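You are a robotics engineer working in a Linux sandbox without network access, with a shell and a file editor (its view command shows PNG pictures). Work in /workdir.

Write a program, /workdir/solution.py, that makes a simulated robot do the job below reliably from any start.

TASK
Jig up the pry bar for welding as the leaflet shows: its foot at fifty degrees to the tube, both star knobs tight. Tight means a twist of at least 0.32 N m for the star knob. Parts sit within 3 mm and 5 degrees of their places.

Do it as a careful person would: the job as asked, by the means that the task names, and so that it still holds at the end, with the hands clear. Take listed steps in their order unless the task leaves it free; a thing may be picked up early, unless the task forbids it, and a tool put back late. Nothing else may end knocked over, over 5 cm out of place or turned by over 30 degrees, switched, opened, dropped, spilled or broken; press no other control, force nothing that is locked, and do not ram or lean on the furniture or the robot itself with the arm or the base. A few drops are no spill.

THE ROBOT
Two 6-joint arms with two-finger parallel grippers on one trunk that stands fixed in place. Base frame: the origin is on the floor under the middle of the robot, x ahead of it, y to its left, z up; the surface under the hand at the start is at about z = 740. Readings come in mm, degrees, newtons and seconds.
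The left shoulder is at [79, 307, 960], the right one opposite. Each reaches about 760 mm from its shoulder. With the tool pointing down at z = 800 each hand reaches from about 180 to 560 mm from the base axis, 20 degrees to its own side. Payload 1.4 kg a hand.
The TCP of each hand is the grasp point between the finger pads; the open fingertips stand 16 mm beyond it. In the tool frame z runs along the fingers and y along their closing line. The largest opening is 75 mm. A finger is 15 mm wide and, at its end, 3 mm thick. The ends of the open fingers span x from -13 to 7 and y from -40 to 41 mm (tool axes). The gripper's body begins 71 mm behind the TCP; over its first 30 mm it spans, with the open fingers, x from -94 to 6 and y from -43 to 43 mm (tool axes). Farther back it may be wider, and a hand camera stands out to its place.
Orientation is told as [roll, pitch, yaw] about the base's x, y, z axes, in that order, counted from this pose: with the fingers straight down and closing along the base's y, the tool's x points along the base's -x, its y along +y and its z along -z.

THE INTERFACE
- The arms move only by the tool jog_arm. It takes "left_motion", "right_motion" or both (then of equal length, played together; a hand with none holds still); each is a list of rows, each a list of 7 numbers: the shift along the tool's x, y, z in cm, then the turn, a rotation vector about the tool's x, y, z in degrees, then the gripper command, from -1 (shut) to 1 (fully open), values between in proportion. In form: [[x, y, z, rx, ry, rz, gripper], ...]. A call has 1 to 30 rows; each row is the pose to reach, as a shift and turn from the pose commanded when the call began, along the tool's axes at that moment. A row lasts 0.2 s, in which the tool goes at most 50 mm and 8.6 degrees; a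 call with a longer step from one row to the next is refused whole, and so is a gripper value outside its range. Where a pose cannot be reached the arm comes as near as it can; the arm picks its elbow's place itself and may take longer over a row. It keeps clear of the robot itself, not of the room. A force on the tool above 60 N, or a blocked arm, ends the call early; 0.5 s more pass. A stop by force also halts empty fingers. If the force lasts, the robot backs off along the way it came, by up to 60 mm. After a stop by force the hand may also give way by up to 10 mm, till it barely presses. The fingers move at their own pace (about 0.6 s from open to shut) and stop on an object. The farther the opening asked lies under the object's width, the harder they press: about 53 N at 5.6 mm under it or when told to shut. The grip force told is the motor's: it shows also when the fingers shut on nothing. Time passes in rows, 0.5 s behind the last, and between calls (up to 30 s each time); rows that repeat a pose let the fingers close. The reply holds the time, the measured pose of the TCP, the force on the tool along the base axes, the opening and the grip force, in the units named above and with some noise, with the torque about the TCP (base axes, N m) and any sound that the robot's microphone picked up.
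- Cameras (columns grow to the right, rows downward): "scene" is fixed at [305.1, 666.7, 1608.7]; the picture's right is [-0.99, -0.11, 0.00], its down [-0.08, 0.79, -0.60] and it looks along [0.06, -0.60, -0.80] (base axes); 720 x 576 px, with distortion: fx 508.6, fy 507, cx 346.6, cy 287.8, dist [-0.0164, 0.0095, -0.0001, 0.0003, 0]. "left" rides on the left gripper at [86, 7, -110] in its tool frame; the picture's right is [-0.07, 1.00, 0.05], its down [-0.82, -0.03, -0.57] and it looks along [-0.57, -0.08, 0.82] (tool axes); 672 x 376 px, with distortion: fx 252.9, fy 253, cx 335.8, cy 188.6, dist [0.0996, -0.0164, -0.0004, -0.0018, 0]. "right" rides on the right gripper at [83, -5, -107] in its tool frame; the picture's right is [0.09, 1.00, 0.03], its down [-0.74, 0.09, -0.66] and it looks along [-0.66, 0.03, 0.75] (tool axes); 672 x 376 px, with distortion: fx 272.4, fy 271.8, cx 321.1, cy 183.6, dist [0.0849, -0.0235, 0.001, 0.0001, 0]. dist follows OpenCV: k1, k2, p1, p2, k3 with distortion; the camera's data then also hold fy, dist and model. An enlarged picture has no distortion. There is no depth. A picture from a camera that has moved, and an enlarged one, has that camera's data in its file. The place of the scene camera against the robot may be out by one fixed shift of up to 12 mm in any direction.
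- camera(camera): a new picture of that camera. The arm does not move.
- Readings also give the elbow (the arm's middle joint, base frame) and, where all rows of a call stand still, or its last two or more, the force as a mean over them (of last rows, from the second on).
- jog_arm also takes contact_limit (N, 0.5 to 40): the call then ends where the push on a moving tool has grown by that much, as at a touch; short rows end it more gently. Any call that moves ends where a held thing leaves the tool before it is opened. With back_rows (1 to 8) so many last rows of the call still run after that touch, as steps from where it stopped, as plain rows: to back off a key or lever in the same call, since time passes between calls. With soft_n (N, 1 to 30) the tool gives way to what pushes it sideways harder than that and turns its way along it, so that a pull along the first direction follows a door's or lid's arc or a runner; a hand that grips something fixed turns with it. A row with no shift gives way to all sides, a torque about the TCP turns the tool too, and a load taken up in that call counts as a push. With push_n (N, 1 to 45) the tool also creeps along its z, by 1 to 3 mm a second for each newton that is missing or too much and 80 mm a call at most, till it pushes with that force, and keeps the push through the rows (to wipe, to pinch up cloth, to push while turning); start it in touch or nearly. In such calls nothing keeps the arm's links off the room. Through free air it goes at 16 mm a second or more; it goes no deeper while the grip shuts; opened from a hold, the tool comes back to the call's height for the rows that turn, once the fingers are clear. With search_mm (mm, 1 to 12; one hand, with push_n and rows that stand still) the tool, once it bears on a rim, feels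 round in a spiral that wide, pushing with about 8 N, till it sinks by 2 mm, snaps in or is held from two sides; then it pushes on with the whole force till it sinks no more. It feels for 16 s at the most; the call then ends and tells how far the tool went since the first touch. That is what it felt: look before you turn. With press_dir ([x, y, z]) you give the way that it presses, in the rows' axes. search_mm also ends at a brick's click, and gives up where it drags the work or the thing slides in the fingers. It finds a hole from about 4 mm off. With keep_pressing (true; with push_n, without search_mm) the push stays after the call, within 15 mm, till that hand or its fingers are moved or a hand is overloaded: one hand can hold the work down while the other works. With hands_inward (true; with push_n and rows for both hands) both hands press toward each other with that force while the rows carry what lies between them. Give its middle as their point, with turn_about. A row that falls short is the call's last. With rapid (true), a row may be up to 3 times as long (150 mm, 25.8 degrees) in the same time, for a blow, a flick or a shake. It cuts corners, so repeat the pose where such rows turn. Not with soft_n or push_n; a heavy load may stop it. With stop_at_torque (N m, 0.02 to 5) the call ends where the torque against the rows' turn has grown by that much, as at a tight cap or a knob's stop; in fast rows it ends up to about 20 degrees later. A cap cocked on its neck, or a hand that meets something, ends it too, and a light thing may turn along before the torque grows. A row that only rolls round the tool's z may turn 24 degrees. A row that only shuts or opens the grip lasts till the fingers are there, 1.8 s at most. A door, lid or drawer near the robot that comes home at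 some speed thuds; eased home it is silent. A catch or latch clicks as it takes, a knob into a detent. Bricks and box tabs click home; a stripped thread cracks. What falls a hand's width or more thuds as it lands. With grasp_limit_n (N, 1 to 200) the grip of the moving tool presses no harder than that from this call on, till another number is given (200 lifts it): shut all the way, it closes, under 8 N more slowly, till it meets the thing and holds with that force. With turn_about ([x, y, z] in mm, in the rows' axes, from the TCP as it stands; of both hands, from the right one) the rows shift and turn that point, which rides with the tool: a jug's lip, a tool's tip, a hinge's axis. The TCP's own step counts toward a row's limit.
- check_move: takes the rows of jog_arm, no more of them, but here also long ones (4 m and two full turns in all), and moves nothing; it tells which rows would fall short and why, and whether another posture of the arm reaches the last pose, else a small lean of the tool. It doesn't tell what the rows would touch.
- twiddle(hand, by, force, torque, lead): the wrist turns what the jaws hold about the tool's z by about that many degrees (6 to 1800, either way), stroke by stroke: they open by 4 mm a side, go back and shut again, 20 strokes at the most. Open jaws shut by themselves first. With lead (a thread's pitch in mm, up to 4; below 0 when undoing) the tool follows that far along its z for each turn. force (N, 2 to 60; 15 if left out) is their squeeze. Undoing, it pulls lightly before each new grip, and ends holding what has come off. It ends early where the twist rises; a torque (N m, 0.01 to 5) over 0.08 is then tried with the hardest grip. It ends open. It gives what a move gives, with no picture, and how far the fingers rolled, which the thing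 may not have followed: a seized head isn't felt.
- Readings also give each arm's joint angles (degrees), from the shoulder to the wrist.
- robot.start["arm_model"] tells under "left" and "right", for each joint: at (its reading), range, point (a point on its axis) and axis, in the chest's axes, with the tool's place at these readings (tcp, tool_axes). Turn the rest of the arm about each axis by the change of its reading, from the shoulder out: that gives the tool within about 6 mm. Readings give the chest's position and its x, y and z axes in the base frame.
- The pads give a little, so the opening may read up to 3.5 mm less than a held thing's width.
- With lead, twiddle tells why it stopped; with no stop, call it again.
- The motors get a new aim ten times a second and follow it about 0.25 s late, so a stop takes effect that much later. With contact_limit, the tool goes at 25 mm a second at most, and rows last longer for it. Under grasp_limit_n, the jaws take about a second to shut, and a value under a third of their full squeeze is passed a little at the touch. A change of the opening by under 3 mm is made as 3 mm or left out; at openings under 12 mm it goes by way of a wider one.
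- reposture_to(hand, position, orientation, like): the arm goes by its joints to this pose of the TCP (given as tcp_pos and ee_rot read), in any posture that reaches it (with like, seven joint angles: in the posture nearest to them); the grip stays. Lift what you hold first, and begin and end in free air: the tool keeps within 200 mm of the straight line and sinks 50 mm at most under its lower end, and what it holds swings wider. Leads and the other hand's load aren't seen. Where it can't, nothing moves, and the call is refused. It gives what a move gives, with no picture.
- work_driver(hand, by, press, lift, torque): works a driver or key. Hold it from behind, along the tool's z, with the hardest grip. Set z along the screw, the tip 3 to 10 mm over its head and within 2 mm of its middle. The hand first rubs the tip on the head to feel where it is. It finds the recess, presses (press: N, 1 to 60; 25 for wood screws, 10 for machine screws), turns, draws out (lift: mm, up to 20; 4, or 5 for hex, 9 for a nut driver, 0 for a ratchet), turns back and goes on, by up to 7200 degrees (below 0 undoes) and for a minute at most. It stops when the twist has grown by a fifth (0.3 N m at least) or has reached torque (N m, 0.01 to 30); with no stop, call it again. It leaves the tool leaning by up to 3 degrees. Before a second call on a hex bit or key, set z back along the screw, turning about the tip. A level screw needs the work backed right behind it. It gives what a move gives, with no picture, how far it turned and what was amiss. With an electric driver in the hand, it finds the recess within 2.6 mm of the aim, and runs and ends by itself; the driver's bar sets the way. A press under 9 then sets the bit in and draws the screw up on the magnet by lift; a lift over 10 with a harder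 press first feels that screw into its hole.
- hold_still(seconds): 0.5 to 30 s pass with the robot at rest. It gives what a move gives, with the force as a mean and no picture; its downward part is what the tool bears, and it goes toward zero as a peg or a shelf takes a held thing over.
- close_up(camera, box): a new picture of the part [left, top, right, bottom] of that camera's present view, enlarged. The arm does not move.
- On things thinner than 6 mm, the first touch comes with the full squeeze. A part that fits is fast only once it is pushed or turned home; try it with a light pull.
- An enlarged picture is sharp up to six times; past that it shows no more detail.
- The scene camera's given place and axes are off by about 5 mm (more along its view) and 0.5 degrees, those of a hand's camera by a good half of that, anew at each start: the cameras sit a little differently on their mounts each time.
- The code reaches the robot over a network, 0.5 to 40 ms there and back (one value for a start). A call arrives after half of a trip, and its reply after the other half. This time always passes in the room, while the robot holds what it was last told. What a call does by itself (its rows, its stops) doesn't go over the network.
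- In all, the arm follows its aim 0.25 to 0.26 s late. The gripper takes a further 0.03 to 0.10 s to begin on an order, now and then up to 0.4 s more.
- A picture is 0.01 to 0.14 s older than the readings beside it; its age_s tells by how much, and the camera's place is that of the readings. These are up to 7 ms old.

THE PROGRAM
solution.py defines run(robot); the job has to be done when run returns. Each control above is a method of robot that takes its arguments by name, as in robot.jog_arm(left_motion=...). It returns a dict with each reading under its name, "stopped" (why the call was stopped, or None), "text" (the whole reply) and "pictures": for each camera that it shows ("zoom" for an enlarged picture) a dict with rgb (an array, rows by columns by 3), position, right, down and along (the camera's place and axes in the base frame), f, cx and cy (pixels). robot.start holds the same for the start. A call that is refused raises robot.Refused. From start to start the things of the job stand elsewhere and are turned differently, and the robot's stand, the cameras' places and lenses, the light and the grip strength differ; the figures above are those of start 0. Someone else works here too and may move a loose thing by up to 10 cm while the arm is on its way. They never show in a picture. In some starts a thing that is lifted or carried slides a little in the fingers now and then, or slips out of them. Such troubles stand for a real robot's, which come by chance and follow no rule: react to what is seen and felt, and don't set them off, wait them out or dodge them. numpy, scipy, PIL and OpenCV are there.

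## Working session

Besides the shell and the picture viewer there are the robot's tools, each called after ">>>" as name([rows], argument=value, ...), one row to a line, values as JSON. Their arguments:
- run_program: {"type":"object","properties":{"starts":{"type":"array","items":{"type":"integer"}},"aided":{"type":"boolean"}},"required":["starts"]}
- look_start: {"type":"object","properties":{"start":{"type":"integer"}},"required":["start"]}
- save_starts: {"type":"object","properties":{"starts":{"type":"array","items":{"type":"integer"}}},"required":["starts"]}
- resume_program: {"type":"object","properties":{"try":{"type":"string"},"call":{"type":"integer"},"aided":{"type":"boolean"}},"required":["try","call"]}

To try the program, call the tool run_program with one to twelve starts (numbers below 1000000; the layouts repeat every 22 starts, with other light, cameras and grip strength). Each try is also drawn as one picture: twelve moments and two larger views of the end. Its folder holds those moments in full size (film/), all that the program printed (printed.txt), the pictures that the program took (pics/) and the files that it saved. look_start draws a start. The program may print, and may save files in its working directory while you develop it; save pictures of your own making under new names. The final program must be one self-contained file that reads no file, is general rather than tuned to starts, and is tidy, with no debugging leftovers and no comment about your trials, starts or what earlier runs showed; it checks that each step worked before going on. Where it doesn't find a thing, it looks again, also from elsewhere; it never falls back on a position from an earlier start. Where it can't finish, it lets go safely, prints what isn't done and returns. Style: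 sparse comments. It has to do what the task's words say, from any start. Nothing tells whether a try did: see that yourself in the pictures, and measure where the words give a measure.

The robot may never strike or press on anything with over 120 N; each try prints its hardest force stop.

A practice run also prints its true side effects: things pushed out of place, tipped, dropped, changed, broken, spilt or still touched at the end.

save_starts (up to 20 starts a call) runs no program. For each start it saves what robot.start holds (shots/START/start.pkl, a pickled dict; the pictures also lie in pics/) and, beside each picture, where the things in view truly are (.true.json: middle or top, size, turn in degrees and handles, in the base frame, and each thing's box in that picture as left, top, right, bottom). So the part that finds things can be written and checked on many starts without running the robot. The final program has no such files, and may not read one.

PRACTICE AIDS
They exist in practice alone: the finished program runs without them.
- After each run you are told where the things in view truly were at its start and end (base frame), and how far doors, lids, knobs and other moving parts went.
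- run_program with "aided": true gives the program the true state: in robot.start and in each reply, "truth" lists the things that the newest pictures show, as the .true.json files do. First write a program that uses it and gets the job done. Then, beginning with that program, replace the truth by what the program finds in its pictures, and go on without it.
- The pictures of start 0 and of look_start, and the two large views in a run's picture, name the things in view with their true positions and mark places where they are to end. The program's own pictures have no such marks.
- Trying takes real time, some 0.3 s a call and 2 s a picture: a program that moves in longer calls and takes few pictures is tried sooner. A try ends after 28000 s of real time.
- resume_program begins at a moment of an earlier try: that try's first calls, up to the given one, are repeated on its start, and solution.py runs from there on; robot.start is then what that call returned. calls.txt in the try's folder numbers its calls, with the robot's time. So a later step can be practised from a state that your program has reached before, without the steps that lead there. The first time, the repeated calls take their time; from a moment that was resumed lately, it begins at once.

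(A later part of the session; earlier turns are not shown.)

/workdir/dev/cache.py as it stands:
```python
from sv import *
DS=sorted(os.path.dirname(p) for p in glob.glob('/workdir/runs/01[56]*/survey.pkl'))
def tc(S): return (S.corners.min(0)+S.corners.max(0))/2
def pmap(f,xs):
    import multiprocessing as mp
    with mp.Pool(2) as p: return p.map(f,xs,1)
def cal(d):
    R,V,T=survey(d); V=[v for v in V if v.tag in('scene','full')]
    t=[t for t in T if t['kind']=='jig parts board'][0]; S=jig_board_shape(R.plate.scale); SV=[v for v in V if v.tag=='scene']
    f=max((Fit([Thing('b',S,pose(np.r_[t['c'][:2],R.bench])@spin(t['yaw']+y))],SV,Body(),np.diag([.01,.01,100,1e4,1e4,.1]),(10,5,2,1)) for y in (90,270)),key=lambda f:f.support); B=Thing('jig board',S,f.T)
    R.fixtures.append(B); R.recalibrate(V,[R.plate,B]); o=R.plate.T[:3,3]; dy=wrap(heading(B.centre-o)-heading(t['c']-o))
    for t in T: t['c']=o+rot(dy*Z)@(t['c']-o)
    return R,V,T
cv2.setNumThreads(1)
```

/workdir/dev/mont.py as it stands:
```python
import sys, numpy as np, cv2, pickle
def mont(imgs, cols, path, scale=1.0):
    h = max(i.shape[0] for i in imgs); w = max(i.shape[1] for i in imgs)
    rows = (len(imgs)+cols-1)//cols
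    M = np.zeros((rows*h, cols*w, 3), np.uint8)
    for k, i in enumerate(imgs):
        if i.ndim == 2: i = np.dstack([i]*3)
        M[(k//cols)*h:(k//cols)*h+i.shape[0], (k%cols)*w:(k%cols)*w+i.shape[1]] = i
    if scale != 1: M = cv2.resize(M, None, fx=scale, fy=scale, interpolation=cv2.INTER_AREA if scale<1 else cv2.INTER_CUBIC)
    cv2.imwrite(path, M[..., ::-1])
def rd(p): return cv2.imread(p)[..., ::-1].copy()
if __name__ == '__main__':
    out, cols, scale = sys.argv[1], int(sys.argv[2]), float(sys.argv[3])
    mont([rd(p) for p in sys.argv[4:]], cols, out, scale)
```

```bash
cd /workdir; cat src/d_arm.py
```

```text
# -------------------------------------------------------------------- arms

class Trouble(Exception):
    """A step did not go as planned."""


class Lost(Trouble):
    def __init__(self, part):
        super().__init__(f"the {part.kind} is not where it was")
        self.part = part


OPEN = 75.0
# How far the joints' zeros, the arm's foot, the camera's mount, the sag, the tool and the plate's size may be off.
ERROR_SPREAD = np.r_[0.5, 0.6, 0.7, 3, 1.5, 2, 13, 13, 10, 0.35, 0.5, 0.6, 3, 3, 3, 0.3, 0.3, 0.3,
                     0.1, 0.1, 0.3, 0.2, 1, 2.3, 2.5, 1]
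SAG = np.array([0.17, 0.15, 0.62, 0.48])
TRUNK_LEAN = -0.9 * Y
JOINT_PLAY = 0.09


class Arm:
    """One arm: its readings, its moves, and a model of where its hand truly is."""

    def __init__(self, robot, side):
        self.robot, self.side, self.sign = robot, side, 1 if side == "left" else -1
        self.base = np.round(robot.start["chest position"]) + (60, 300 * self.sign, 0)
        self.read(robot.start)
        self.aim, self.opening = self.q, OPEN
        picture = robot.start["pictures"][side]
        self.given_mount = inv(forward(self.base, self.q)) @ camera_pose(picture)
        self.lens = View(picture, np.eye(4), None)
        self.error, self.fix = np.zeros(len(ERROR_SPREAD)), np.eye(4)
        self.sightings, self.mount_fit = [], None
        self.load, self.grip = None, None
        housing = apply(self.given_mount, box((-12, 12), (-12, 12), (-26, 0)))
        self.fittings = MOTOR + Body.of(housing, rod((-16, 0, -121), housing.mean(0), 6))
        self.fitting_points, self.outline = self.fittings.skin(11), (jaws(OPEN) + self.fittings).skin(18)
        rays = at_height(np.stack(np.meshgrid(np.linspace(-1.05, 1.05, 43), np.linspace(-0.55, 0.55, 23)), -1), 1)
        hidden = jaws(OPEN).hides(apply(self.given_mount, 300 * rays.reshape(-1, 3)), self.given_mount[:3, 3], -4)
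        self.window = np.float32(~hidden).reshape(rays.shape[:2])

    def read(self, reply):
        R = Rotation.from_euler("xyz", reply[self.side + "_ee_rot"], degrees=True).as_matrix()
        self.q = inverse(self.base, pose(reply[self.side + "_tcp_pos"], R @ np.diag([-1, 1, -1])))[0]
        self.width = reply[self.side + "_width"]
        self.reply = reply

    def read_picture(self, picture):
        """A picture tells the arm's posture afresh."""
        self.q = inverse(self.base, camera_pose(picture) @ inv(self.given_mount))[0]

    def foot(self, error):
        return self.fix @ pose(self.base + error[6:9], rot(TRUNK_LEAN + error[9:12]))

    @staticmethod
    def flex(q, error):
        """By how much the joints truly stand off their readings."""
        lift, elbow, pitch = np.moveaxis(np.radians(np.cumsum(q[..., 1:4], -1)), -1, 0)
        swing, none = np.radians(q[..., 4]), 0 * lift
        hand = np.sin(pitch) * np.cos(swing)
        fore = np.sin(elbow - np.radians(FOREARM_BEND)) + 0.3 * hand - 1
        levers = np.stack([none, 1.5 * np.sin(lift) + fore, fore, hand, np.cos(pitch) * np.sin(swing), none], -1)
        drift = nudge(q, error[22:25] + (4.19 * error[3], -0.77 * error[5], -0.77 * error[3]))
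        drift /= np.maximum(np.abs(drift).max(-1, keepdims=True) / 8.6, 1)
        return error[:6] + levers * np.r_[0, SAG + error[18:22], 0] + drift

    def frames(self, q, error=None):
        error = self.error if error is None else error
        return self.foot(error) @ np.array(link_frames(0 * X, q + self.flex(q, error)))

    def tool_at(self, q, error=None):
        return self.frames(q, error)[-1]

    @property
    def tool(self):
        return self.tool_at(self.q)

    def mount(self, error=None):
        error = self.error if error is None else error
        return shifted(turned(self.given_mount, error[15:18], self.given_mount[:3, 3]), error[12:15])

    def joints(self, T, rounds=6):
        """The joint readings that truly bring the tool to these poses, and their margin to the joints' ends."""
        true, margin = inverse(0 * X, inv(self.foot(self.error)) @ T)
        q = true
        for _ in range(rounds):
            q = true - self.flex(q, self.error)
        straight = (np.minimum(q, true)[..., 2] - FOREARM_BEND - 10) / 2
        ends = np.minimum(q - LOW, HIGH - q).min(-1)
        return q, np.min([ends - 6 * (ends < 1), straight, margin + 1], 0)

    def body(self, q=None, fittings=True):
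        frames = self.frames(self.q if q is None else q)
        hand = (jaws(self.width) + (self.fittings if fittings else Body())).moved(frames[-1])
        return sum((link.moved(frame) for link, frame in zip(LINKS, frames)), hand)

    def cargo(self):
        return self.load.shape.body.moved(self.tool @ self.grip) if self.load else Body()

    def note(self, view, fit):
        """Keeps where a picture of a known thing shows the hand's camera to have been."""
        nudged = self.tool_at(view.q + JOINT_PLAY * np.eye(6)) @ inv(self.tool_at(view.q))
        play = np.c_[apply(nudged, [fit.centre])[:, 0] - fit.centre, rotvec(nudged)]
        whiten = np.linalg.inv(np.linalg.cholesky(fit.covariance + play.T @ play))
        self.sightings.append((view.q, inv(view.T) @ fit.motion, fit.centre, whiten))

    def note_fingers(self, views):
        """Finds the camera's place on the hand from where it sees the open fingers."""
        for view in views:
            view.T, view.robot_body = self.given_mount, Body()
        fingers = Thing("finger", finger_shape(OPEN), np.eye(4))
        fit = Fit([fingers], views, spread=(6, 0.3), reaches=(9, 5, 2.5, 1))
        fit.covariance += np.diag(np.repeat((0.3, 0.3), 3) ** 2)
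        self.mount_fit = fit if fit.support > 0.35 else None

    def calibrate(self, origin, size_spread=1e-5):
        """Fits the model to all sightings; returns by what factor the plate is larger than assumed."""
        q, seen, centres, whiten = (np.array(column) for column in zip(*self.sightings))
        self.fix = np.eye(4)

        def misses(x):
            error = x * ERROR_SPREAD
            cameras = self.tool_at(q, error) @ self.mount(error)
            cameras[:, :3, 3] = origin + (cameras[:, :3, 3] - origin) / (1 + error[-1] * size_spread)
            motion = cameras @ seen
            table = (whiten @ np.c_[apply(motion, centres[:, None])[:, 0] - centres, rotvec(motion)][..., None])[..., 0]
            if self.mount_fit:
                fit = self.mount_fit
                motion = self.mount(error) @ inv(self.given_mount) @ fit.motion
                miss = np.r_[apply(motion, fit.centre) - fit.centre, rotvec(motion)]
                table = np.vstack([table, np.linalg.solve(np.linalg.cholesky(fit.covariance), miss)])
            return table

        x = np.zeros(len(ERROR_SPREAD))
        for tolerance in (1e7, 1e4, 500, 60, 25, 25):
            table = misses(x)
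            weight = np.repeat(1 / (1 + (table ** 2).sum(1) / tolerance), 6)
            J = np.stack([(misses(x + step) - table).ravel() / 1e-3 for step in 1e-3 * np.eye(len(x))], 1)
            x = x - np.linalg.solve(J.T @ (J * weight[:, None]) + np.eye(len(x)), J.T @ (weight * table.ravel()) + x)
        self.error = x * ERROR_SPREAD
        return 1 + self.error[-1] * size_spread

    def play(self, path, **options):
        steps = inv(forward(self.base, self.aim)) @ forward(self.base, path)
        motion = np.c_[steps[:, :3, 3] / 10, rotvec(steps), np.full(len(path), 2 * self.opening / OPEN - 1)]
        try:
            self.read(self.robot.jog_arm(**{self.side + "_motion": motion.tolist()}, **options))
        except self.robot.Refused as refusal:
            raise Trouble(f"a move of the {self.side} arm was refused: {refusal}") from None
        stopped = self.reply["stopped"] or "out of reach" * ("out of reach" in self.reply["text"])
        self.aim = self.q if stopped else path[-1]
        return stopped

    def send(self, path, **options):
        """Plays joint waypoints, one a row; returns why the arm stopped early, if it did."""
        path = np.reshape(path, (-1, 6))
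        for rows in np.array_split(path, -(-len(path) // 30)):
            if stopped := self.play(rows, **options):
                break
        if stopped and self.load:
            self.play([self.aim] * 4)
        if self.load and self.width < 2.5:
            raise Lost(self.unload())
        return stopped

    def unload(self):
        part, self.load = self.load, None
        part.T = self.tool @ self.grip
        return part

    def rows(self, corners, step=45.0, turn=8.0):
        """Waypoints through the corners of a joint path that start and end gently."""
        fine = np.concatenate([np.linspace(a, b, 30) for a, b in zip([self.aim] + list(corners), corners)])
        tools = forward(self.base, fine)
        distance, angle = gap(tools[:-1], tools[1:])
        clock = np.r_[0, np.cumsum(np.maximum(distance / step, angle / turn) + 1e-9)]
        count = int(np.ceil(clock[-1] + 0.99))
        pace = np.r_[0.5, np.ones(count - 2), 0.5] if count > 1 else np.ones(1)
        times = np.cumsum(pace) / pace.sum() * clock[-1]
        return np.stack([np.interp(times, clock, column) for column in fine.T], 1)

    def move(self, corners, **options):
        stopped = self.send(self.rows(corners, *((30, 6) if self.load else ())), **options)
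        if stopped:
            raise Trouble(f"the {self.side} arm was stopped: {stopped}")

    def line(self, T, step=12.0, **options):
        """Moves the tool straight to a pose, as far as the arm reaches; returns why it stopped early, if it did."""
        distance, angle = gap(self.tool, T)
        q, margin = self.joints(blend(self.tool, T, np.linspace(0, 1, int(max(distance / step, angle / 5)) + 2)))
        return self.send(q[1:max(np.cumprod(margin > min(margin[0] - 1, -2)).sum(), 2)], **options)

    def reach(self, T, tolerance=3.0):
        """Moves the tool straight to a pose and makes up for the joints' lag."""
        stopped, target = self.line(T), self.aim
        for _ in range(4):
            if not stopped and gap(self.tool, self.tool_at(target))[0] > tolerance:
                stopped = self.send(target + np.clip(self.aim - self.q, -1, 1))
        if stopped:
            raise Trouble(f"the {self.side} arm was stopped: {stopped}")

    def displaced(self, shift, turn, about):
        """The arm's aim changed by small steps, wherever the tool has got to."""
        aim = self.tool_at(self.aim)
        return self.aim + self.joints(shifted(turned(aim, turn, about), shift))[0] - self.joints(aim)[0]

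    def shift(self, shift, turn=0 * X, about=0 * X):
        return self.send(self.rows([self.displaced(shift, turn, about)], 8))

    def open(self, opening):
        self.opening = min(opening, OPEN)
        self.send(self.aim)
```

```bash
cd /workdir; cat src/e_room.py
```

```text
# -------------------------------------------------------------------- room

BENCH_GUESS = 740.0
AREA = np.array([(130.0, -580), (880, 800)])
WORK_RADIUS = 655.0
JOINT_REACH = np.array([6, 6, 5, 3, 3, 2])
FINGER_SKIN = np.vstack([Body.of(FINGER[0]).skin(3.5), Body.of(*FINGER[1:]).skin(7)])
PALM_SKIN = PALM.skin(11)
LINK_SKINS = [link.skin(28) for link in LINKS]


def jaw_points(width):
    finger = FINGER_SKIN + Y * width / 2
    return np.vstack([finger, finger * (1, -1, 1), PALM_SKIN])


class Room:
    """The two arms, the cameras, and all that is known to stand on the bench."""

    def __init__(self, robot):
        self.robot, self.rng = robot, np.random.default_rng(0)
        self.arms = [Arm(robot, "left"), Arm(robot, "right")]
        picture = robot.start["pictures"]["scene"]
        self.scene = View(picture, camera_pose(picture), None)
        self.bench = BENCH_GUESS
        self.plate, self.leaflet, self.fixtures, self.parts, self.seated = None, None, [], [], []
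        self.berths, self.shapes = {}, {}

    def other(self, arm):
        return self.arms[arm is self.arms[0]]

    def things(self, *left_out):
        """Everything that is known to stand on the bench."""
        left_out += tuple(arm.load for arm in self.arms)
        return [thing for thing in self.fixtures + self.parts if thing not in left_out]

    def standing(self, *left_out):
        return Body(solid for thing in self.things(*left_out) for solid in thing.body.solids)

    def top_at(self, spot):
        """The height of the bench, board or plate under a spot."""
        heights = self.bench + np.arange(0.5, 32)
        solid = sum((thing.body for thing in self.fixtures), Body()).distance(at_height(spot[:2]) + heights[:, None] * Z) < 0
        return self.bench + solid.sum()

    def in_the_way_of(self, arm):
        other = self.other(arm)
        return self.standing() + other.body() + other.cargo() + TRUNK

    def elbow_room(self, points):
        """How far points lie inside the space that is free of walls: round the robot, and round the jig."""
        xy, side = points[..., :2], self.scene.eye[1]
        own = np.min([xy[..., 1] - min(-440, side), max(440, side) - xy[..., 1], 480 - xy[..., 0]], 0)
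        return np.maximum(own, WORK_RADIUS - norm(xy - self.plate.T[:2, 3])) if self.plate else own

    def clearance(self, arm, q, obstacles, floor=None, hand=True):
        """How far the arm and its load stay from everything, itself included, in each of these postures."""
        frames = arm.frames(np.reshape(q, (-1, 6)))
        outline = arm.outline - np.outer(np.sign(arm.outline[:, 1]) * (arm.outline[:, 2] > -58), Y) * (OPEN - arm.width) / 2
        outline = np.vstack([outline, apply(arm.grip, arm.load.shape.skin)]) if arm.load and hand else outline
        outer = apply(frames[-1], outline)
        points = np.concatenate([outer] * hand + [apply(frames[i], LINK_SKINS[i]) for i in (2, 3)], 1)
        gaps = [obstacles.distance(points).min(1), self.elbow_room(points).min(1) + 25,
                points[..., 2].min(1) - (self.bench if floor is None else floor)]
        gaps += [2 * TRUNK.distance(apply(forward(arm.base, np.reshape(q, (-1, 6))), outline)).min(1) - 8]
        far_out = outer[:, norm(outline + TOOL) > 80]
        gaps += [LINKS[i].distance(apply(inv(frames[i]), far_out)).min(1) + 15 for i in range(3)]
        wrist_reach = (inv(frames[0]) @ frames[4])[:, 0, 3]
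        return np.min(gaps + [wrist_reach - 50], 0)

    def path(self, arm, goal, margin):
        """Corners of a joint path to a posture that keeps the margin, or as much of it as its ends allow."""
        obstacles, start = self.in_the_way_of(arm), arm.q
        ends = arm.tool_at(np.array([start, goal]))
        snug = np.minimum(self.clearance(arm, [start, goal], obstacles), margin)

        def free(a, b):
            q = np.linspace(a, b, 4 + int(np.abs(b - a) @ JOINT_REACH / 20))
            for some in (q[::-6], q):
                distance, angle = gap(ends[:, None], arm.tool_at(some)[None])
                need = np.minimum(snug[:, None] - 3 + (distance + angle) * margin / 250, margin).min(0)
                if (self.clearance(arm, some, obstacles) < need).any():
                    return False
            return True

        def exits(length):
            for branches, T in zip(trees, ends):
                for way in (Z, -T[:3, 2]):
                    q, spare = arm.joints(shifted(T, length * way))
                    q = q if spare > 0 else np.clip(branches[0][0] - (0, length / 7, 0, 0, 0, 0), LOW, HIGH)
                    yield q

        def detours():
            for length in (40, 90, 160):
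                yield from exits(length)
            for attempt in range(120):
                via = start + self.rng.uniform(0, 1, 6) * (goal - start) + self.rng.normal(0, 8 + attempt / 4, 6)
                yield np.clip(via + (0, -20, 5, 0, 0, 0), LOW + (4, 4, 27, 4, 4, 4), HIGH - 4)

        trees = [[[start]], [[goal]]]
        if free(start, goal):
            return [goal]
        for via in detours():
            links = [next((branch + [via] for branch in branches[:7] + branches[7:][-3:] if free(branch[-1], via)), None)
                     for branches in trees]
            if all(links):
                return links[0][1:] + links[1][-2::-1]
            for branches, link in zip(trees, links):
                branches += [link] * bool(link)
        return None

    def travel(self, arm, goal):
        """Takes the arm to a posture along a path that touches nothing."""
        goal = np.clip(goal, LOW + 1, HIGH - 1)
        corners = self.path(arm, goal, 25) or self.path(arm, goal, 12)
        if not corners:
            raise Trouble(f"the {arm.side} arm finds no free path")
        arm.fix = np.eye(4)
        arm.move(corners)

    def choose_berth(self, arm, spots):
        """A posture clear of the work that hides few of these spots from the scene camera."""
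        q = self.rng.uniform((0, -70, 70, 0, 0, -60), (135, 45, 160, 82, 0, 60), (500, 6)) * (arm.sign, 1, 1, 1, 1, 1)
        q = np.vstack([self.berths.get(arm, q[0]), q])
        hand = apply(arm.tool_at(q), arm.outline)
        compact = (norm((hand - arm.base)[..., :2]).max(1) < 400) & (hand[..., 0].max(1) < 330)
        aside = ((hand[..., 1] * arm.sign).min(1) > 400) & bool(self.plate)
        q = q[compact | aside]
        q = q[self.clearance(arm, q, self.standing() + TRUNK, self.bench + 130) > 35][:70]
        hidden = [arm.body(posture).hides(spots, self.scene.eye, -15).mean() for posture in q]
        return q[np.argmin(hidden + np.minimum(norm(q - arm.q), 50) / 2000 + np.abs(q[:, 0] - 60 * arm.sign) / 3000)]

    def clear_view(self, spots):
        for arm in self.arms:
            self.berths[arm] = self.choose_berth(arm, spots)
            self.park(arm)

    def parked(self, arm):
        return arm.body(self.berths[arm])

    def park(self, arm):
        if np.abs(arm.q - self.berths[arm]).max() > 3:
            self.travel(arm, self.berths[arm])

    def picture(self, arm, frame):
        """A close-up by an arm's camera, or by the scene camera if no arm is given."""
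        reply = self.robot.close_up(camera=arm.side if arm else "scene", box=[float(v) for v in np.ravel(frame)])
        if arm:
            arm.read_picture(reply["pictures"]["zoom"])
        robot_body = sum((a.body(fittings=a is not arm) for a in self.arms), TRUNK)
        return View(reply["pictures"]["zoom"], self.camera(arm).T, robot_body, arm)

    def camera(self, arm):
        if arm is None:
            return self.scene
        arm.lens.T = arm.tool @ arm.mount()
        return arm.lens

    def picture_of(self, arm, points, border=8.0):
        """A close-up of these points with a border in mm, or None if the camera does not face them."""
        lens = self.camera(arm)
        pixels = lens.project(points)
        border = border * lens.f / norm(points - lens.eye).min() + 3
        low, high = np.clip([pixels.min(0) - border, pixels.max(0) + border], 0, lens.size)
        if (high - low).min() < border:
            return None
        half = lens.size / 2 * max(((high - low) / lens.size).max(), 1 / 7)
        middle = np.clip((low + high) / 2, half, lens.size - half)
        return self.picture(arm, [middle - half, middle + half])

    def viewpoints(self, arm, target, distance, slant, count=1500, above=17.0):
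        """Postures in which the hand's camera sees the target over its fingers."""
        angles = self.rng.uniform((-180, 180 - slant[1], -180), (180, 180 - slant[0], 180), (count, 3))
        R = Rotation.from_euler("ZYZ", angles, degrees=True).as_matrix()
        cameras = pose(target - R[..., 2] * self.rng.uniform(*distance, (count, 1)), R @ rot(-above * X))
        q, margin = arm.joints(cameras @ inv(arm.mount()))
        return q[margin > 5]

    def go_to_first(self, arm, postures, floor):
        """Goes to the first of these postures that is free and can be reached."""
        obstacles = self.in_the_way_of(arm)
        free = (q for q in postures[:150] if self.clearance(arm, q, obstacles, floor)[0] > 30)
        for q in itertools.islice(free, 3):
            try:
                self.travel(arm, q)
                return True
            except Trouble:
                continue
        return False

    def outlook(self, arm, cameras, spots):
        """What the hand's camera, from each of these poses, would tell about each spot, as a 3 x 3 matrix."""
        local, rays = apply(inv(cameras), spots), spots - cameras[:, None, :3, 3]
        free = lookup(arm.window, (local[..., :2] / np.maximum(local[..., 2:], 1) + (1.05, 0.55)) * 20)
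        way = unit(rays)
        weight = free * np.minimum(250 / norm(rays), 1.2) ** 2 * np.interp(-way[..., 2], (0.5, 0.75, 0.97, 1), (0, 1, 1, 0.5))
        return weight[..., None, None] * (np.eye(3) - way[..., None] * way[..., None, :])

    def tour(self, arm, spots, count, distance, floor, knowledge):
        """Takes the hand's camera to places that show the spots from many sides, and halts at each."""
        aims = spots[self.rng.integers(len(spots), size=8000)]
        q = self.viewpoints(arm, aims, distance, (5, 50), len(aims))
        q = q[np.abs(q[:, 4]) < 50][:400]
        q = q[self.clearance(arm, q, self.in_the_way_of(arm), floor) > 30] if len(q) else q
        outlooks, chosen = self.outlook(arm, arm.tool_at(q) @ arm.mount(), spots) if len(q) else [], []
        for _ in range(min(count, len(q))):
            best = np.log(np.linalg.det(knowledge + outlooks)).sum(1).argmax()
            knowledge += outlooks[best]
            outlooks[best] = 0
            chosen.append(q[best])
        while chosen:
            chosen.sort(key=lambda posture: -norm((posture - arm.q) * (2, 1, 1, 1, 1, 1)))
            if self.go_to_first(arm, [chosen.pop()], floor):
                yield

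    def likely_spots(self, count):
        side = self.rng.normal((0, 380, 0), (150, 130, 0), (count, 3)) * self.rng.choice([-1, 1], (count, 1))
        spots = at_height(self.plate.T[:2, 3], self.bench + 20) + side @ self.leaflet.T[:3, :3].T
        return spots[((spots[:, :2] > AREA[0]) & (spots[:, :2] < AREA[1])).all(1)]

    def scene_pictures(self, area):
        xs, ys = (np.linspace(low, high, int((high - low) / 380) + 2) for low, high in area.T)
        return [self.picture_of(None, box(x, y, [self.bench + 20]), 0) for x in zip(xs, xs[1:]) for y in zip(ys, ys[1:])]

    def survey(self, area, spots, count, distance):
        """Pictures of an area of the bench by the scene camera, and of some spots in it by each hand's camera."""
        self.clear_view(spots)
        views, knowledge = self.scene_pictures(area), np.tile(0.3 * np.eye(3), (len(spots), 1, 1))
        for arm in self.arms:
            for _ in self.tour(arm, spots, count, distance, self.bench + 85, knowledge):
                views.append(self.picture_of(arm, spots, 50))
            self.park(arm)
        return [view for view in views if view]

    def survey_patch(self, centre, radius, count):
        area = centre[:2] + np.array([[-radius - 50], [radius + 50]])
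        spots = at_height(circle(radius * self.rng.uniform(0.1, 1, 60), 60, centre[:2]), self.bench + 25)
        return self.survey(area, spots, count, (160 + radius / 3, 340)), area

    def spot_plate(self):
        """A fit of the plate, at its drawn size, to the scene camera's picture."""
        height = BENCH_GUESS + PLATE_TOP
        for xs, ys in (((270, 720), (-220, 470)), ((180, 760), (-450, 200)), ((180, 760), (0, 700))) * 2:
            self.clear_view(self.rng.uniform((xs[0], ys[0], height), (xs[1], ys[1], height), (200, 3)))
            view = self.picture_of(None, box(xs, ys, [height]))
            guesses = plate_guesses(view, height) if view else []
            if len(guesses):
                fit = self.refit_plate(seek_plate(view, guesses, 1.0, self.rng))
                if fit.found[0] > 250 and fit.support > 0.5:
                    return fit
        raise Trouble("the jig plate is not to be seen")

    def refit_plate(self, rough):
        view = self.picture_of(None, apply(rough.T, MARK_POINTS))
        return Fit([Plate(rough.T, 1.0)], [view], spread=(20, 5), reaches=(6, 3, 1.5)) if view else rough

    def level_on(self, fit):
        """Levels the room's frame on the plate; its size follows from the guessed height until the arms know better."""
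        eye = self.scene.eye
        scale = (eye[2] - BENCH_GUESS - PLATE_TOP) / (eye[2] - fit.T[2, 3])
        seen = pose(eye + (fit.T[:3, 3] - eye) * scale, fit.T[:3, :3])
        level = pose(seen[:3, 3]) @ spin(heading(seen[:3, 0]))
        self.scene.T, fit.T = level @ inv(seen) @ self.scene.T, level @ inv(seen) @ fit.T
        self.plate = Plate(level, scale)
        whole = self.picture(None, [(0, 0), self.scene.size])
        self.leaflet = seek_leaflet(whole, at_height(level[:2, 3], self.bench), self.rng)
        self.fixtures = [self.plate, self.leaflet]

    def find_plate(self):
        fit = self.spot_plate()
        self.level_on(fit)
        self.clear_view(np.vstack([apply(self.plate.T, MARK_POINTS[::2]), self.likely_spots(150)]))
        self.level_on(max(fit, self.refit_plate(fit), key=lambda each: each.found[0]))

    def sight_plate(self, arm, lost=False):
        """Looks at the plate through the hand's camera and improves the arm's model by it."""
        plate = self.plate
        view = self.picture_of(arm, apply(plate.T, MARK_POINTS * plate.scale), 40 if lost else 5)
        if view is None:
            return None
        if lost:
            turns, shifts = self.rng.normal(0, 3.2, (6000, 3)), self.rng.normal(0, 8, (6000, 3))
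            share = self.rng.uniform(0, 1.5, (6000, 1))
            guesses = shifted(turned(plate.T, turns * share, arm.tool[:3, 3]), shifts * share)
            fit = seek_plate(view, guesses, plate.scale, self.rng)
            fit.motion = fit.T @ inv(plate.T)
        else:
            fit = Fit([plate], [view], self.standing(plate), (3, 1), (3, 1.5, 1))
        if fit.found[0] < (300 if lost else 80) or fit.support < 0.45:
            return None
        arm.note(view, fit)
        return fit

    def learn_arms(self):
        """Looks at the plate from several sides to learn each arm's errors and the plate's size."""
        origin, factors = self.plate.T[:3, 3], []
        for arm in self.arms:
            tried, fingers = [], []
            while len(arm.sightings) < 8 and len(tried) < 16:
                q = self.viewpoints(arm, origin, (230, 400), (5, 50), 4000, 12)
                q = q[np.abs(q[:, 4]) < 55]
                novelty = norm((q[:, None] - tried) * (2, 1, 1, 1, 1.5, 0.6)).min(1) if tried else -norm(q[:, 4:])
                order = np.argsort(-novelty)
                reached = self.go_to_first(arm, q[order], self.bench + 75)
                tried.append(arm.q if reached else q[order[0]])
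                if reached and self.sight_plate(arm, lost=True):
                    if len(fingers) < 3:
                        fingers.append(self.picture_of(arm, apply(arm.tool, box((-30, 6), (-48, 48), (-12, 16))), 4))
                        arm.note_fingers(fingers)
                    factor = arm.calibrate(origin, 0.015)
            if len(arm.sightings) < 4:
                raise Trouble(f"the {arm.side} hand's camera does not find the plate")
            factors.append(factor)
            self.park(arm)
        return factors

    def rescale(self, factor):
        origin = self.plate.T[:3, 3]

        def grown(T):
            return pose(origin + (T[:3, 3] - origin) * factor, T[:3, :3])

        self.scene.T = grown(self.scene.T)
        self.plate = self.fixtures[0] = Plate(self.plate.T, self.plate.scale * factor)
        self.bench = origin[2] - PLATE_TOP * self.plate.scale
        self.shapes = part_shapes(self.plate.scale)
        for arm in self.arms:
            arm.sightings = [(q, inv(grown(inv(seen))), *rest) for q, seen, *rest in arm.sightings]
            arm.calibrate(origin)

    def recalibrate(self, views, landmarks):
        """Improves the arms' models by what these pictures show of known things."""
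        for arm in self.arms:
            own = [view for view in views if view.arm is arm]
            for view, thing in itertools.product(own, landmarks):
                fit = Fit([thing], [view], self.standing(thing), (8, 1.5), (12, 6, 3, 1.5))
                if fit.found[0] > 400 and fit.support > 0.5:
                    arm.note(view, fit)
            arm.calibrate(self.plate.T[:3, 3])
            for view in own:
                view.T = arm.tool_at(view.q) @ arm.mount()
```

```bash
cd /workdir; awk '$1>=395' runs/032_start55/log.txt | grep -v ' jig ' | cut -c1-175 | sed 's/  */ /g'
```

```text
 396 439 aimed [-0.4 0.1 16.7] [-0.2 -0.1 -0.4] E[-0.6 0.3 -1.8] t0/0
 402 445 lowered 13.0/-0.1 9.5/-0.1 6.0/-0.1 1.9/-0.8 -0.8/0.0 -2.0/0.2 [ 0. -0.2 -2.1] [2.7, -0.5, 1.8]
 407 448 see block l 0.81 [0.9 0.8] d [-0.5 -0.3 -0.4] [-0.3 -0.5 -0.1] sc 2.9 S E[-0.7 0.4 -2.1] t1/0
 407 448 misfit block 1.6 mm 0.6 deg [-0.5 0.1 -1.6] E[-0.7 0.4 -2.1] t1/0
 408 448 pick tube left cost 0.8 lean 1 [521. 424. 775.] [-62. -0. 14.] [ 0. 0. -1.]
 412 454 see tube l 0.73 [0.9 0.7] d [-2.3 -0.6 -0.7] [-2. -0.1 -0.2] sc 3.6 L E[-2. -2.4 0.4] t3/0
 415 455 see tube l 0.74 [0.9 0.7] d [-0.1 -0.3 0.7] [ 0. -0.1 -0. ] sc 3.3 L E[-2.3 -2.4 -0.3] t3/0
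 421 461 grasped 40.3 of 39.5 [-0.1 0. -1.4]
 424 462 see tube l 0.83 [0.9 0.8] d [-1.4 0.1 -0.1] [-0.1 -0.4 -0.1] sc 3.7 L E[-1.5 -1.6 0.1] t4/0
 424 462 hand over from left
 427 468 see tube l 0.89 [0.9 0.9] d [ 1.1 -0. -1.3] [4.7 0.2 0.2] sc 1.9 L E[-1.8 0.1 -0.3] t78/77
 431 475 see tube r 0.87 [0.9 0.9] d [2.2 0.1 1.7] [-0.1 -0. 0.1] sc 2.5 L E[ 0.1 -1.1 -0.9] t78/77
 434 477 see tube r 0.87 [0.9 0.9] d [-0.3 -0.8 0.6] [-0. -0. -0.] sc 3.5 L E[ 0.7 -1.4 -0.1] t78/77
 438 481 grasped 39.8 of 39.5 [-1.3 0.2 0.5]
 442 483 see tube r 0.58 [0.3 0.6] d [-0.2 -0.5 3.7] [ 0.9 -7.3 -3.6] sc 3.6 L E[ 4.3 -2.8 7.3] t73/77
 442 483 hand over from right
 445 486 see tube r 0.84 [0.8 0.8] d [ 3.5 6.6 -3. ] [-2. 7.2 6.1] sc 3.6 L E[-0.6 -1.1 -0.9] t81/80
 445 486 TROUBLE the tube has turned in the fingers
 445 486 hand over from right
 449 495 see tube r 0.78 [0.9 0.8] d [-0.2 -0.5 -0. ] [ 0.6 0.5 -0. ] sc 1.5 L E[ 2.2 -0.9 0.7] t78/79
 453 500 see tube l 0.75 [0.9 0.7] d [ 2.1 1.2 -0.1] [-0. 0.7 -0.1] sc 2.3 L E[ 2.3 -0.3 -1.6] t77/79
 456 502 see tube l 0.75 [0.8 0.7] d [ 0.1 -0.3 1.7] [ 6.2 -0.2 -1.6] sc 9.5 L E[ 0.5 -0.1 -1.5] t82/79
 461 506 TROUBLE something keeps the fingers from the tube
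 461 506 hand over from right
 464 509 see tube r 0.84 [0.9 0.8] d [ 0.7 0.7 -0.4] [-2.4 -0.8 -0.4] sc 1.2 L E[ 0. -0. -1.8] t78/77
 468 513 see tube l 0.81 [0.8 0.8] d [0.4 2.2 1.1] [ 0.3 -0.4 -0.4] sc 1.8 L E[-0.9 -2.2 -1.3] t78/77
 472 515 see tube l 0.82 [0.8 0.8] d [ 0.1 -0.3 0. ] [-0. -0.1 -0.1] sc 1.3 L E[-0.9 -2. -1.5] t79/77
 475 518 grasped 40.3 of 39.5 [-0.4 0.1 -0.2]
 479 520 see tube l 0.78 [0.7 0.8] d [ 5.2 -1.2 3.3] [ 0.1 1. -1.7] sc 4.8 L E[-4.3 -2.8 0.3] t77/76
 479 520 seat tube left lean 15
 484 530 see tube l 0.76 [0.7 0.8] d [ 4.2 -0.8 -3.8] [ 2.2 -0.7 -0.4] sc 1.4 S E[ 4.4 -0.3 1.8] t3/4
 488 531 see tube l 0.78 [0.8 0.8] d [-3.1 0.1 -0.3] [ 1. 0.5 -0.3] sc 0.8 S E[ 1.2 -0.8 -0.1] t1/2
 496 537 aimed [-0.4 0.2 20.8] [ 0.1 -0. 0. ] E[ 0.9 -0.3 0.2] t0/1
 503 544 lowered 19.3/-1.3 15.3/-1.7 12.2/-1.4 8.4/-1.7 5.6/-1.0 1.9/-1.2 -0.3/-1.6 [ 0.5 -0.4 -0.2] [3.6, -1.9, -0.9]
 503 544 true up
 507 545 see tube l 0.77 [0.9 0.7] d [-1.8 -0.4 0.5] [-0.3 0.1 0.2] sc 0.8 S E[-0.1 -0.5 -0.6] t0/0
 512 547 see tube l 0.80 [0.8 0.8] d [ 0.1 0. -0.3] [-0.2 0.1 0.1] sc 1.3 S E[ 0.1 -0.5 -0.4] t1/0
 512 547 misfit tube 0.4 mm 0.6 deg [0.3 0. 0.2] E[ 0.1 -0.5 -0.4] t1/0
 513 547 pick sleeve left cost 1.8 lean 1 [548. 356. 769.] [-0. -0. 37.] [ 0. 0. -1.]
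 517 553 see sleeve l 0.66 [0.7 0.7] d [ 0.2 1. -0.6] [ 1.5 -1.6 -0.2] sc 2.5 L E[-0.3 -1.2 -0.3] t1/0
 521 555 see sleeve l 0.70 [0.7 0.7] d [0.2 0.3 0.5] [ 0.1 -0.2 0.1] sc 7.1 L E[ 0.1 -1.3 -0.8] t1/0
 524 558 grasped 19.1 of 19.8 [ 0.2 -0.1 -1.8]
 527 559 see sleeve l 0.75 [0.8 0.8] d [-1.5 -0.1 -1.6] [-0.4 -0.5 0.5] sc 4.9 L E[-1.1 -0.9 0.6] t1/0
 527 559 seat sleeve left lean 0
 531 564 see sleeve l 0.84 [0.9 0.9] d [-0. 0. 0.2] [-0.5 0.1 1. ] sc 14.8 S E[-0.1 -0.8 -1.5] t1/1
 535 565 see sleeve l 0.86 [0.9 0.9] d [-0.1 -0.4 0.6] [ 0.1 -0. 0.9] sc 12.9 S E[-0.1 0.3 -2. ] t0/1
 537 567 aimed [-0.6 -0.1 25.8] [-0. 0.1 0.2] E[ 0.2 -0.2 -1.8] t0/1
 545 575 lowered 22.5/0.2 19.7/0.8 16.6/1.2 11.5/-0.4 8.8/0.4 5.9/1.0 1.8/0.4 -0.5/1.4 [ 0.1 0.1 -0.5] [-7.5, 4.6, 1.5]
 550 577 see sleeve l 0.88 [0.9 0.9] d [-0.1 0.6 0.2] [ 0. -0.9 0.5] sc 2.8 S E[ 0.1 -0.1 -1.3] t1/0
 550 577 misfit sleeve 1.1 mm 0.7 deg [-0.6 -0.5 -0.7] E[ 0.1 -0.1 -1.3] t1/0
 551 577 pick foot left cost 4.4 lean 0 [386. 317. 776.] [ 52. -10. 52.] [ 0. 0. -1.]
 555 583 see foot l 0.83 [0.8 0.9] d [-0.7 0.9 2.2] [-0. -0.3 -0.2] sc 2.5 L E[-2.5 -0.7 -1.7] t0/0
 558 585 see foot l 0.82 [0.9 0.8] d [-0.2 -0.4 0. ] [0.6 0.2 0. ] sc 4.4 L E[-2.8 -0.4 -1.7] t1/0
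 561 588 grasped 23.0 of 23.0 [ 0.2 -0.3 -0.7]
 564 589 see foot l 0.80 [0.8 0.8] d [-1.3 -0.2 1.1] [ 0. -0.3 -0.1] sc 4.1 L E[-3.3 -0.1 -1.2] t1/1
 564 589 seat foot left lean 0
 568 592 see foot l 0.79 [0.8 0.8] d [ 2.7 -0.1 -2.2] [ 0.1 0.2 -0.1] sc 2.6 S E[-0.4 0.9 -1.4] t8/8
 572 594 see foot l 0.81 [0.8 0.9] d [ 0. -0.1 0.4] [ 0.1 -0.3 -0.1] sc 2.3 S E[-0.4 1.3 -1. ] t8/8
 576 597 aimed [-2.2 -0.2 15.8] [ 0.1 -0.1 0.1] E[-0.1 0.9 -1.6] t8/8
 581 602 lowered 13.4/-1.9 9.4/-2.5 6.7/-1.7 3.0/-1.9 -0.3/-2.6 [ 0.5 -0.3 -0.5] [3.6, -0.4, -4.8]
 594 619 BLOCKED 25.0/-3.3 22.8/-2.0 20.8/-0.5 18.1/0.2 17.1/2.8 17.3/2.9 17.4/2.9 [ 3.6 1.2 20.2] [5.3, -2.6, 7.0]
 598 621 see foot l 0.85 [0.9 0.8] d [-5.5 0.5 4.8] [ -0.7 -12.2 0.3] sc 0.6 S E[-1. 0.3 -1. ] t16/16
 602 623 see foot l 0.87 [0.9 0.9] d [ 0.4 -0.3 -0.5] [0.1 1.1 0. ] sc 1.6 S E[-0.6 0.6 -1.2] t10/10
 603 625 > l left hand out of reach, approached as far as the arm can: row 3 (row 3: joint 4 at its end (1 is at the should
 606 627 > l left hand out of reach, approached as far as the arm can: row 2 (row 2: joint 4 at its end (1 is at the should
 613 633 > l left hand out of reach, approached as far as the arm can: row 2 (row 2: joint 4 at its end (1 is at the should
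 616 635 aimed [ 1.7 1.9 15.8] [-0.6 1.8 0.2] E[-0.4 1.1 -2.3] t10/11
 621 642 lowered 10.0/1.3 8.0/3.5 4.1/3.7 2.2/3.6 -0.5/0.8 [12.7 5.2 0.5] [9.5, -3.0, -6.8]
 636 658 lowered 24.8/7.1 22.1/8.2 18.1/8.8 17.2/12.1 8.5/3.3 4.7/4.9 -1.3/3.4 -1.9/6.3 -2.2/7.2 [7.8 2. 0.2] [11.2, -3.3, 0.2]
 636 658 true up
 637 660 > l left hand out of reach, approached as far as the arm can: row 1 (row 1: the arm can't take that pose from this
 640 660 see foot l 0.80 [0.9 0.8] d [ 0.4 -0.4 0.1] [ 0.2 -0. 0.2] sc 1.5 S E[-0.5 0.3 -0.7] t0/0
 660 681 > l left hand out of reach, approached as far as the arm can: row 1 (row 1: the arm can't take that pose from this
 663 681 see foot l 0.75 [0.9 0.7] d [1.6 0.2 0.1] [ 0.5 -0. 0.8] sc 10.2 S E[-1.1 -0. -0.7] t1/0
 688 703 see foot l 0.79 [0.9 0.7] d [-9.5 -0.9 -0.1] [0.7 0.3 0.2] sc 5.1 S E[-0.6 -0.4 -1.2] t1/0
 698 711 see foot l 0.81 [0.9 0.7] d [-2.9 -0.4 -0.2] [-0.9 0.5 -0.3] sc 6.2 S E[-0.7 -0.8 -0.7] t1/0
 703 714 see foot l 0.76 [0.9 0.7] d [ 0. 0.6 -0.2] [-0.7 0.2 0.2] sc 1.5 S E[-0.6 -1.4 -0.5] t2/0
 703 714 misfit foot 1.5 mm 2.4 deg [-1.3 0.6 0.2] E[-0.6 -1.4 -0.5] t2/0
 704 714 PLATE MOVED 0.3 mm 0.26 deg
 704 714 pick strap right cost 0.8 lean 1 [ 542. -314. 757.] [-0. 11. 44.] [ 0. -0.3 -1. ]
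 709 724 see strap r 0.78 [0.8 0.8] d [-1.7 1.1 1. ] [ 1.7 -0.3 -0.3] sc 5.0 L E[ 2.8 -2.6 -3.6] t15/15
 712 726 see strap r 0.76 [0.8 0.7] d [-0.5 -0. -1.7] [ 0.3 -0.1 0. ] sc 7.3 L E[ 2.5 -3. -1.9] t15/15
 715 729 grasped 21.8 of 21.9 [-0.2 -0.2 -0.4]
 718 731 see strap r 0.76 [0.8 0.8] d [ 0.4 0.2 -1. ] [-0.1 -0.1 0.1] sc 5.7 L E[ 1.8 -1. -0.6] t15/16
 718 731 hand over from right
 721 737 see strap r 0.76 [0.7 0.8] d [-0.4 -0.1 0.7] [-0.1 -0.2 -0.1] sc 2.7 L E[-0.6 -0.9 -0.7] t76/76
 725 743 see strap l 0.75 [0.7 0.8] d [ 0.2 -1.6 0.2] [0.1 0.3 0.2] sc 2.5 L E[-0.7 -0.3 -1.3] t76/76
 732 748 see strap l 0.73 [0.7 0.7] d [-0.4 -0.4 0.2] [ 0.1 -0.1 -0.1] sc 1.7 L E[-1.1 0.2 -1.5] t76/76
 739 755 TROUBLE something keeps the fingers from the strap
 739 755 hand over from right
 742 758 see strap r 0.75 [0.8 0.7] d [ 0. 0. -0.6] [0. 0.1 0.3] sc 2.8 L E[ 0.6 -0.4 0.5] t53/53
 746 762 see strap l 0.70 [0.7 0.8] d [2.4 0.1 1.4] [0.4 0.2 0.1] sc 3.8 L E[-1.2 -0.7 -2.5] t53/53
 753 767 see strap l 0.69 [0.7 0. ] d [-0.5 1.9 -1.3] [-0.2 -0.2 0. ] sc 0.0 L E[-0.2 -2.6 -1.7] t53/53
 760 773 TROUBLE something keeps the fingers from the strap
 760 773 hand over from right
 764 781 see strap r 0.74 [0.7 0.7] d [ 0.1 -0.1 0.2] [-0.1 -0.2 0.1] sc 3.2 L E[-0.4 -1.1 0.9] t69/69
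 768 787 see strap l 0.73 [0.7 0.8] d [ 2.1 -0.7 -0.3] [-0. 0.2 0.1] sc 3.6 L E[ 0. -1.7 -1.1] t70/69
 775 792 see strap l 0.75 [0.8 0.7] d [-0.3 -0.2 -0.1] [ 0.1 -0.1 -0. ] sc 3.1 L E[ 0.1 -1.4 -1. ] t70/69
 782 798 TROUBLE something keeps the fingers from the strap
 782 798 PUT ASIDE
 794 819 lowered 22.5/1.0 18.2/0.2 15.2/0.7 11.4/0.4 7.2/-0.3 3.9/-0.1 1.0/0.4 -1.2/1.8 -2.1/4.4 -4.5/5.4 [-1.3 -4.5 -3.1] [-7.2, -1.7, 29.1]
 796 821 CRASH DEV LIMIT
 796 821 END cpu 103 mem 387 10 0
```

```bash
cd /workdir; cat dev/rec.py; cat dev/off.py; cat dev/lib.py; ls runs/032_start55; grep -n '' runs/032_start55/calls.txt | sed -n '600,606p' | cut -c1-400
```

```text
import pickle, time, os, numpy as np, cv2
class Rec:
    """Wraps the robot and appends every call with its reply to rec.pkl (pictures as png)."""
    def __init__(s, robot):
        s._r=robot; s.start=robot.start; s.Refused=robot.Refused; s._f=open('rec.pkl','wb'); s.n=0; s.real=0
        s._put('start',{},robot.start)
    def _put(s,name,kw,r):
        if isinstance(r,dict):
            r=dict(r); r['pictures']={k:dict(p,rgb=cv2.imencode('.png',p['rgb'])[1]) for k,p in r.get('pictures',{}).items()}
        pickle.dump((name,kw,r),s._f); s._f.flush()
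    def __getattr__(s,name):
        fn=getattr(s._r,name)
        def call(**kw):
            s.n+=1; t=time.time()
            try: r=fn(**kw)
            except s.Refused as e:
                s._put(name,kw,'REFUSED '+str(e)); raise
            s.real+=time.time()-t
            s._put(name,kw,r); s.last=r; return r
        return call
def load(d, decode=True):
    out=[]
    with open(os.path.join(d,'rec.pkl'),'rb') as f:
        while True:
            try: name,kw,r=pickle.load(f)
            except (EOFError,pickle.UnpicklingError): break
            if decode and isinstance(r,dict):
                for p in r['pictures'].values(): p['rgb']=cv2.imdecode(p['rgb'],1)
            out.append((name,kw,r))
    return out
def rdir(n):
    import glob
    return glob.glob('/workdir/runs/%03d_*'%int(n))[0]
class End(BaseException): pass
class Replay:
    """Feeds a recording back to the program; ends where the program asks for something else."""
    class Refused(Exception): pass
    def __init__(s,d,stop=10**9,strict=True):
        s.L=load(d,False); s.n=0; s.stop=stop; s.strict=strict; s.start=s._get(0); s.real=0
    def _get(s,i):
        r=s.L[i][2]
        if isinstance(r,str): raise s.Refused(r)
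        s.last=dict(r,pictures={k:dict(p,rgb=cv2.imdecode(p['rgb'],1)) for k,p in r['pictures'].items()}); return s.last
    def __getattr__(s,name):
        def call(**kw):
            if s.n+1>=min(len(s.L),s.stop+1): raise End('end at %d'%s.n)
            n,k,_=s.L[s.n+1]
            same=n==name and k.keys()==kw.keys() and all(k[a]==kw[a] if isinstance(k[a],str) else (not s.strict or np.shape(k[a])==np.shape(kw[a]) and np.allclose(k[a],kw[a],atol=8 if a=='box' else .3)) for a in k)
            if not same: raise End('diverged at %d: %s %s'%(s.n+1,name,n))
            s.n+=1; return s._get(s.n)
        return call
"""Offline access to a checkpoint: job=cp('023',391)."""
from cache import *
for _f in sorted(glob.glob('/workdir/src/*.py')): exec(compile(open(_f).read(),_f,'exec'))
exec(open('/workdir/dev/trace.py').read())
def cp(run,n,start=''):
    global ROBOT,LOG
    ROBOT=Stub(); LOG=sys.stdout
    return restore(glob.glob('/workdir/runs/%s_start%s*/cp/%04d.pkl'%(run,start,n))[0])
import os; os.environ.setdefault('OMP_NUM_THREADS','1'); os.environ.setdefault('OPENBLAS_NUM_THREADS','1')
import sys,glob,pickle,time; sys.path.insert(0,'/workdir/dev')
for _f in sorted(glob.glob('/workdir/src/*.py')): exec(compile(open(_f).read(),_f,'exec'))
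from rec import load,rdir
from mont import mont,rd
from truth import truth
np.set_printoptions(precision=2,suppress=True,linewidth=200)
calls.txt
cp
film
film.png
log.txt
looks.pkl
o
pics
printed.txt
rec.pkl
solution.py
600:600 623.0 s close_up
601:601 623.8 s close_up
602:602 623.8 s close_up
603:603 625.1 s jog_arm
604:604 626.5 s jog_arm
605:605 626.5 s close_up
606:606 627.8 s jog_arm
```

```bash
cd /workdir; cat src/a_geom.py | sed -n '1,161p'
```

```text
import collections
import contextlib
import functools
import itertools
import operator

import cv2
import numpy as np
from scipy import ndimage
from scipy.linalg import block_diag
from scipy.spatial import ConvexHull, cKDTree
from scipy.spatial.transform import Rotation

X, Y, Z = np.eye(3)


# ---------------------------------------------------------------- geometry

def unit(v):
    v = np.asarray(v, float)
    return v / np.maximum(np.linalg.norm(v, axis=-1, keepdims=True), 1e-12)


def norm(v):
    return np.linalg.norm(v, axis=-1)


def rot(vector_deg):
    vectors = np.array(vector_deg, float)
    return Rotation.from_rotvec(vectors.reshape(-1, 3), degrees=True).as_matrix().reshape(vectors.shape + (3,))


def rotvec(matrix):
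    matrices = matrix[..., :3, :3]
    return Rotation.from_matrix(matrices.reshape(-1, 3, 3)).as_rotvec(degrees=True).reshape(matrices.shape[:-1])


def pose(p=(0, 0, 0), R=np.eye(3)):
    p, R = np.asarray(p, float), np.asarray(R, float)
    T = np.zeros(np.broadcast_shapes(p.shape[:-1], R.shape[:-2]) + (4, 4))
    T[..., :3, :3], T[..., :3, 3], T[..., 3, 3] = R, p, 1
    return T


def inv(T):
    Rt = np.swapaxes(T[..., :3, :3], -1, -2)
    return pose(-(Rt @ T[..., :3, 3:])[..., 0], Rt)


def apply(T, points):
    points = np.asarray(points, float)
    if T.ndim == 2:
        return points @ T[:3, :3].T + T[:3, 3]
    return points @ np.swapaxes(T[..., :3, :3], -1, -2) + T[..., None, :3, 3]


def shifted(T, shift):
    return pose(T[..., :3, 3] + shift, T[..., :3, :3])


def turned(T, vector_deg, about):
    return pose(about) @ pose(R=rot(vector_deg)) @ pose(-np.asarray(about, float)) @ T


def spin(angle):
    return pose(R=rot(np.multiply.outer(angle, Z)))


def blend(A, B, t):
    t = np.asarray(t, float)[..., None]
    return pose(A[:3, 3] + t * (B[:3, 3] - A[:3, 3]), A[:3, :3] @ rot(t * rotvec(inv(A) @ B)))


def gap(A, B):
    """Distance and angle between two poses."""
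    return norm(A[..., :3, 3] - B[..., :3, 3]), norm(rotvec(inv(A) @ B))


def angle_between(a, b):
    return np.degrees(np.arccos(np.clip((unit(a) * unit(b)).sum(-1), -1, 1)))


def align(a, b):
    """Shortest turn, as a rotation vector, that takes direction a to b."""
    axis = np.cross(a, b)
    if norm(axis) < 1e-9:
        axis = np.cross(a, X if abs(unit(a)[0]) < 0.9 else Y)
    return unit(axis) * angle_between(a, b)


def heading(v):
    return np.degrees(np.arctan2(v[..., 1], v[..., 0]))


def wrap(angle, period=360.0):
    return (angle + period / 2) % period - period / 2


def circle(radius, count=24, centre=(0, 0)):
    a = np.arange(count) * 2 * np.pi / count
    return np.c_[np.cos(a), np.sin(a)] * np.reshape(radius, (-1, 1)) + centre


def at_height(xy, z=0.0):
    xy = np.asarray(xy, float)
    return np.concatenate([xy, np.full(xy.shape[:-1] + (1,), float(z))], -1)


# -------------------------------------------------------------- kinematics

SHOULDER, UPPER_ARM, FOREARM, FOREARM_BEND, WRIST = 20.0, 264.0, 252.24, 13.76, 74.0
TOOL = np.array([44.0, 0.0, 166.3])
LOW = np.array([-148.0, -88, 2, -88, -88, -118])
HIGH = np.array([148.0, 118, 175, 88, 88, 118])


def link_frames(base, q):
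    """Frames of the six joints and the tool for joint angles in this file's convention."""
    q = np.asarray(q, float)
    bend = np.radians(FOREARM_BEND)
    chain = [(base, Z), (SHOULDER * X, Y), (UPPER_ARM * Z, Y),
             (FOREARM * np.array([-np.sin(bend), 0, np.cos(bend)]), Y), (WRIST * Z, X), (0 * Z, Z)]
    T, frames = np.eye(4), []
    for i, (offset, axis) in enumerate(chain):
        T = T @ pose(offset, rot(q[..., i, None] * axis))
        frames.append(T)
    return frames + [T @ pose(TOOL)]


def forward(base, q):
    return link_frames(base, q)[-1]


def nudge(q, shift):
    """The small change of the joints that shifts the tool without turning it."""
    *joints, tool = link_frames(0 * X, q)
    axes = [frame[..., :3, :3] @ axis for frame, axis in zip(joints, (Z, Y, Y, Y, X, Z))]
    moves = np.stack([np.cross(axis, (tool - frame)[..., :3, 3]) for frame, axis in zip(joints, axes)], -2)
    J = np.concatenate([moves, 1000 * np.stack(axes, -2)], -1)
    return np.degrees(np.linalg.solve(J @ np.swapaxes(J, -1, -2) + 100 * np.eye(6), (moves @ shift)[..., None])[..., 0])


def inverse(base, T):
    """Joint angles for tool poses, and their least distance from a joint's end in degrees."""
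    R = T[..., :3, :3]
    w = T[..., :3, 3] - R @ TOOL - base
    pan = np.arctan2(w[..., 1], w[..., 0])
    out = np.stack([np.cos(pan), np.sin(pan), 0 * pan], -1)
    side = np.cross(Z, out)
    pitch = np.arctan2((R[..., 2] * out).sum(-1), R[..., 2, 2]) % (2 * np.pi)
    swing = -np.arcsin(np.clip((R[..., 2] * side).sum(-1), -1, 1))
    roll = np.arctan2((R[..., 0] * side).sum(-1), (R[..., 1] * side).sum(-1))
    r = norm(w[..., :2]) - SHOULDER - WRIST * np.sin(pitch)
    h = w[..., 2] - WRIST * np.cos(pitch)
    cosine = (r * r + h * h - UPPER_ARM ** 2 - FOREARM ** 2) / (2 * UPPER_ARM * FOREARM)
    fold = np.arccos(np.clip(cosine, -1, 1))
    lift = np.arctan2(r, h) - np.arctan2(FOREARM * np.sin(fold), UPPER_ARM + FOREARM * np.cos(fold))
    elbow = fold + np.radians(FOREARM_BEND)
    q = np.degrees(np.stack([pan, lift, elbow, pitch - lift - elbow, swing, roll], -1))
    spare = UPPER_ARM + FOREARM - np.hypot(r, h)
    return q, np.minimum(np.minimum(q - LOW, HIGH - q).min(-1), spare / 2)
```

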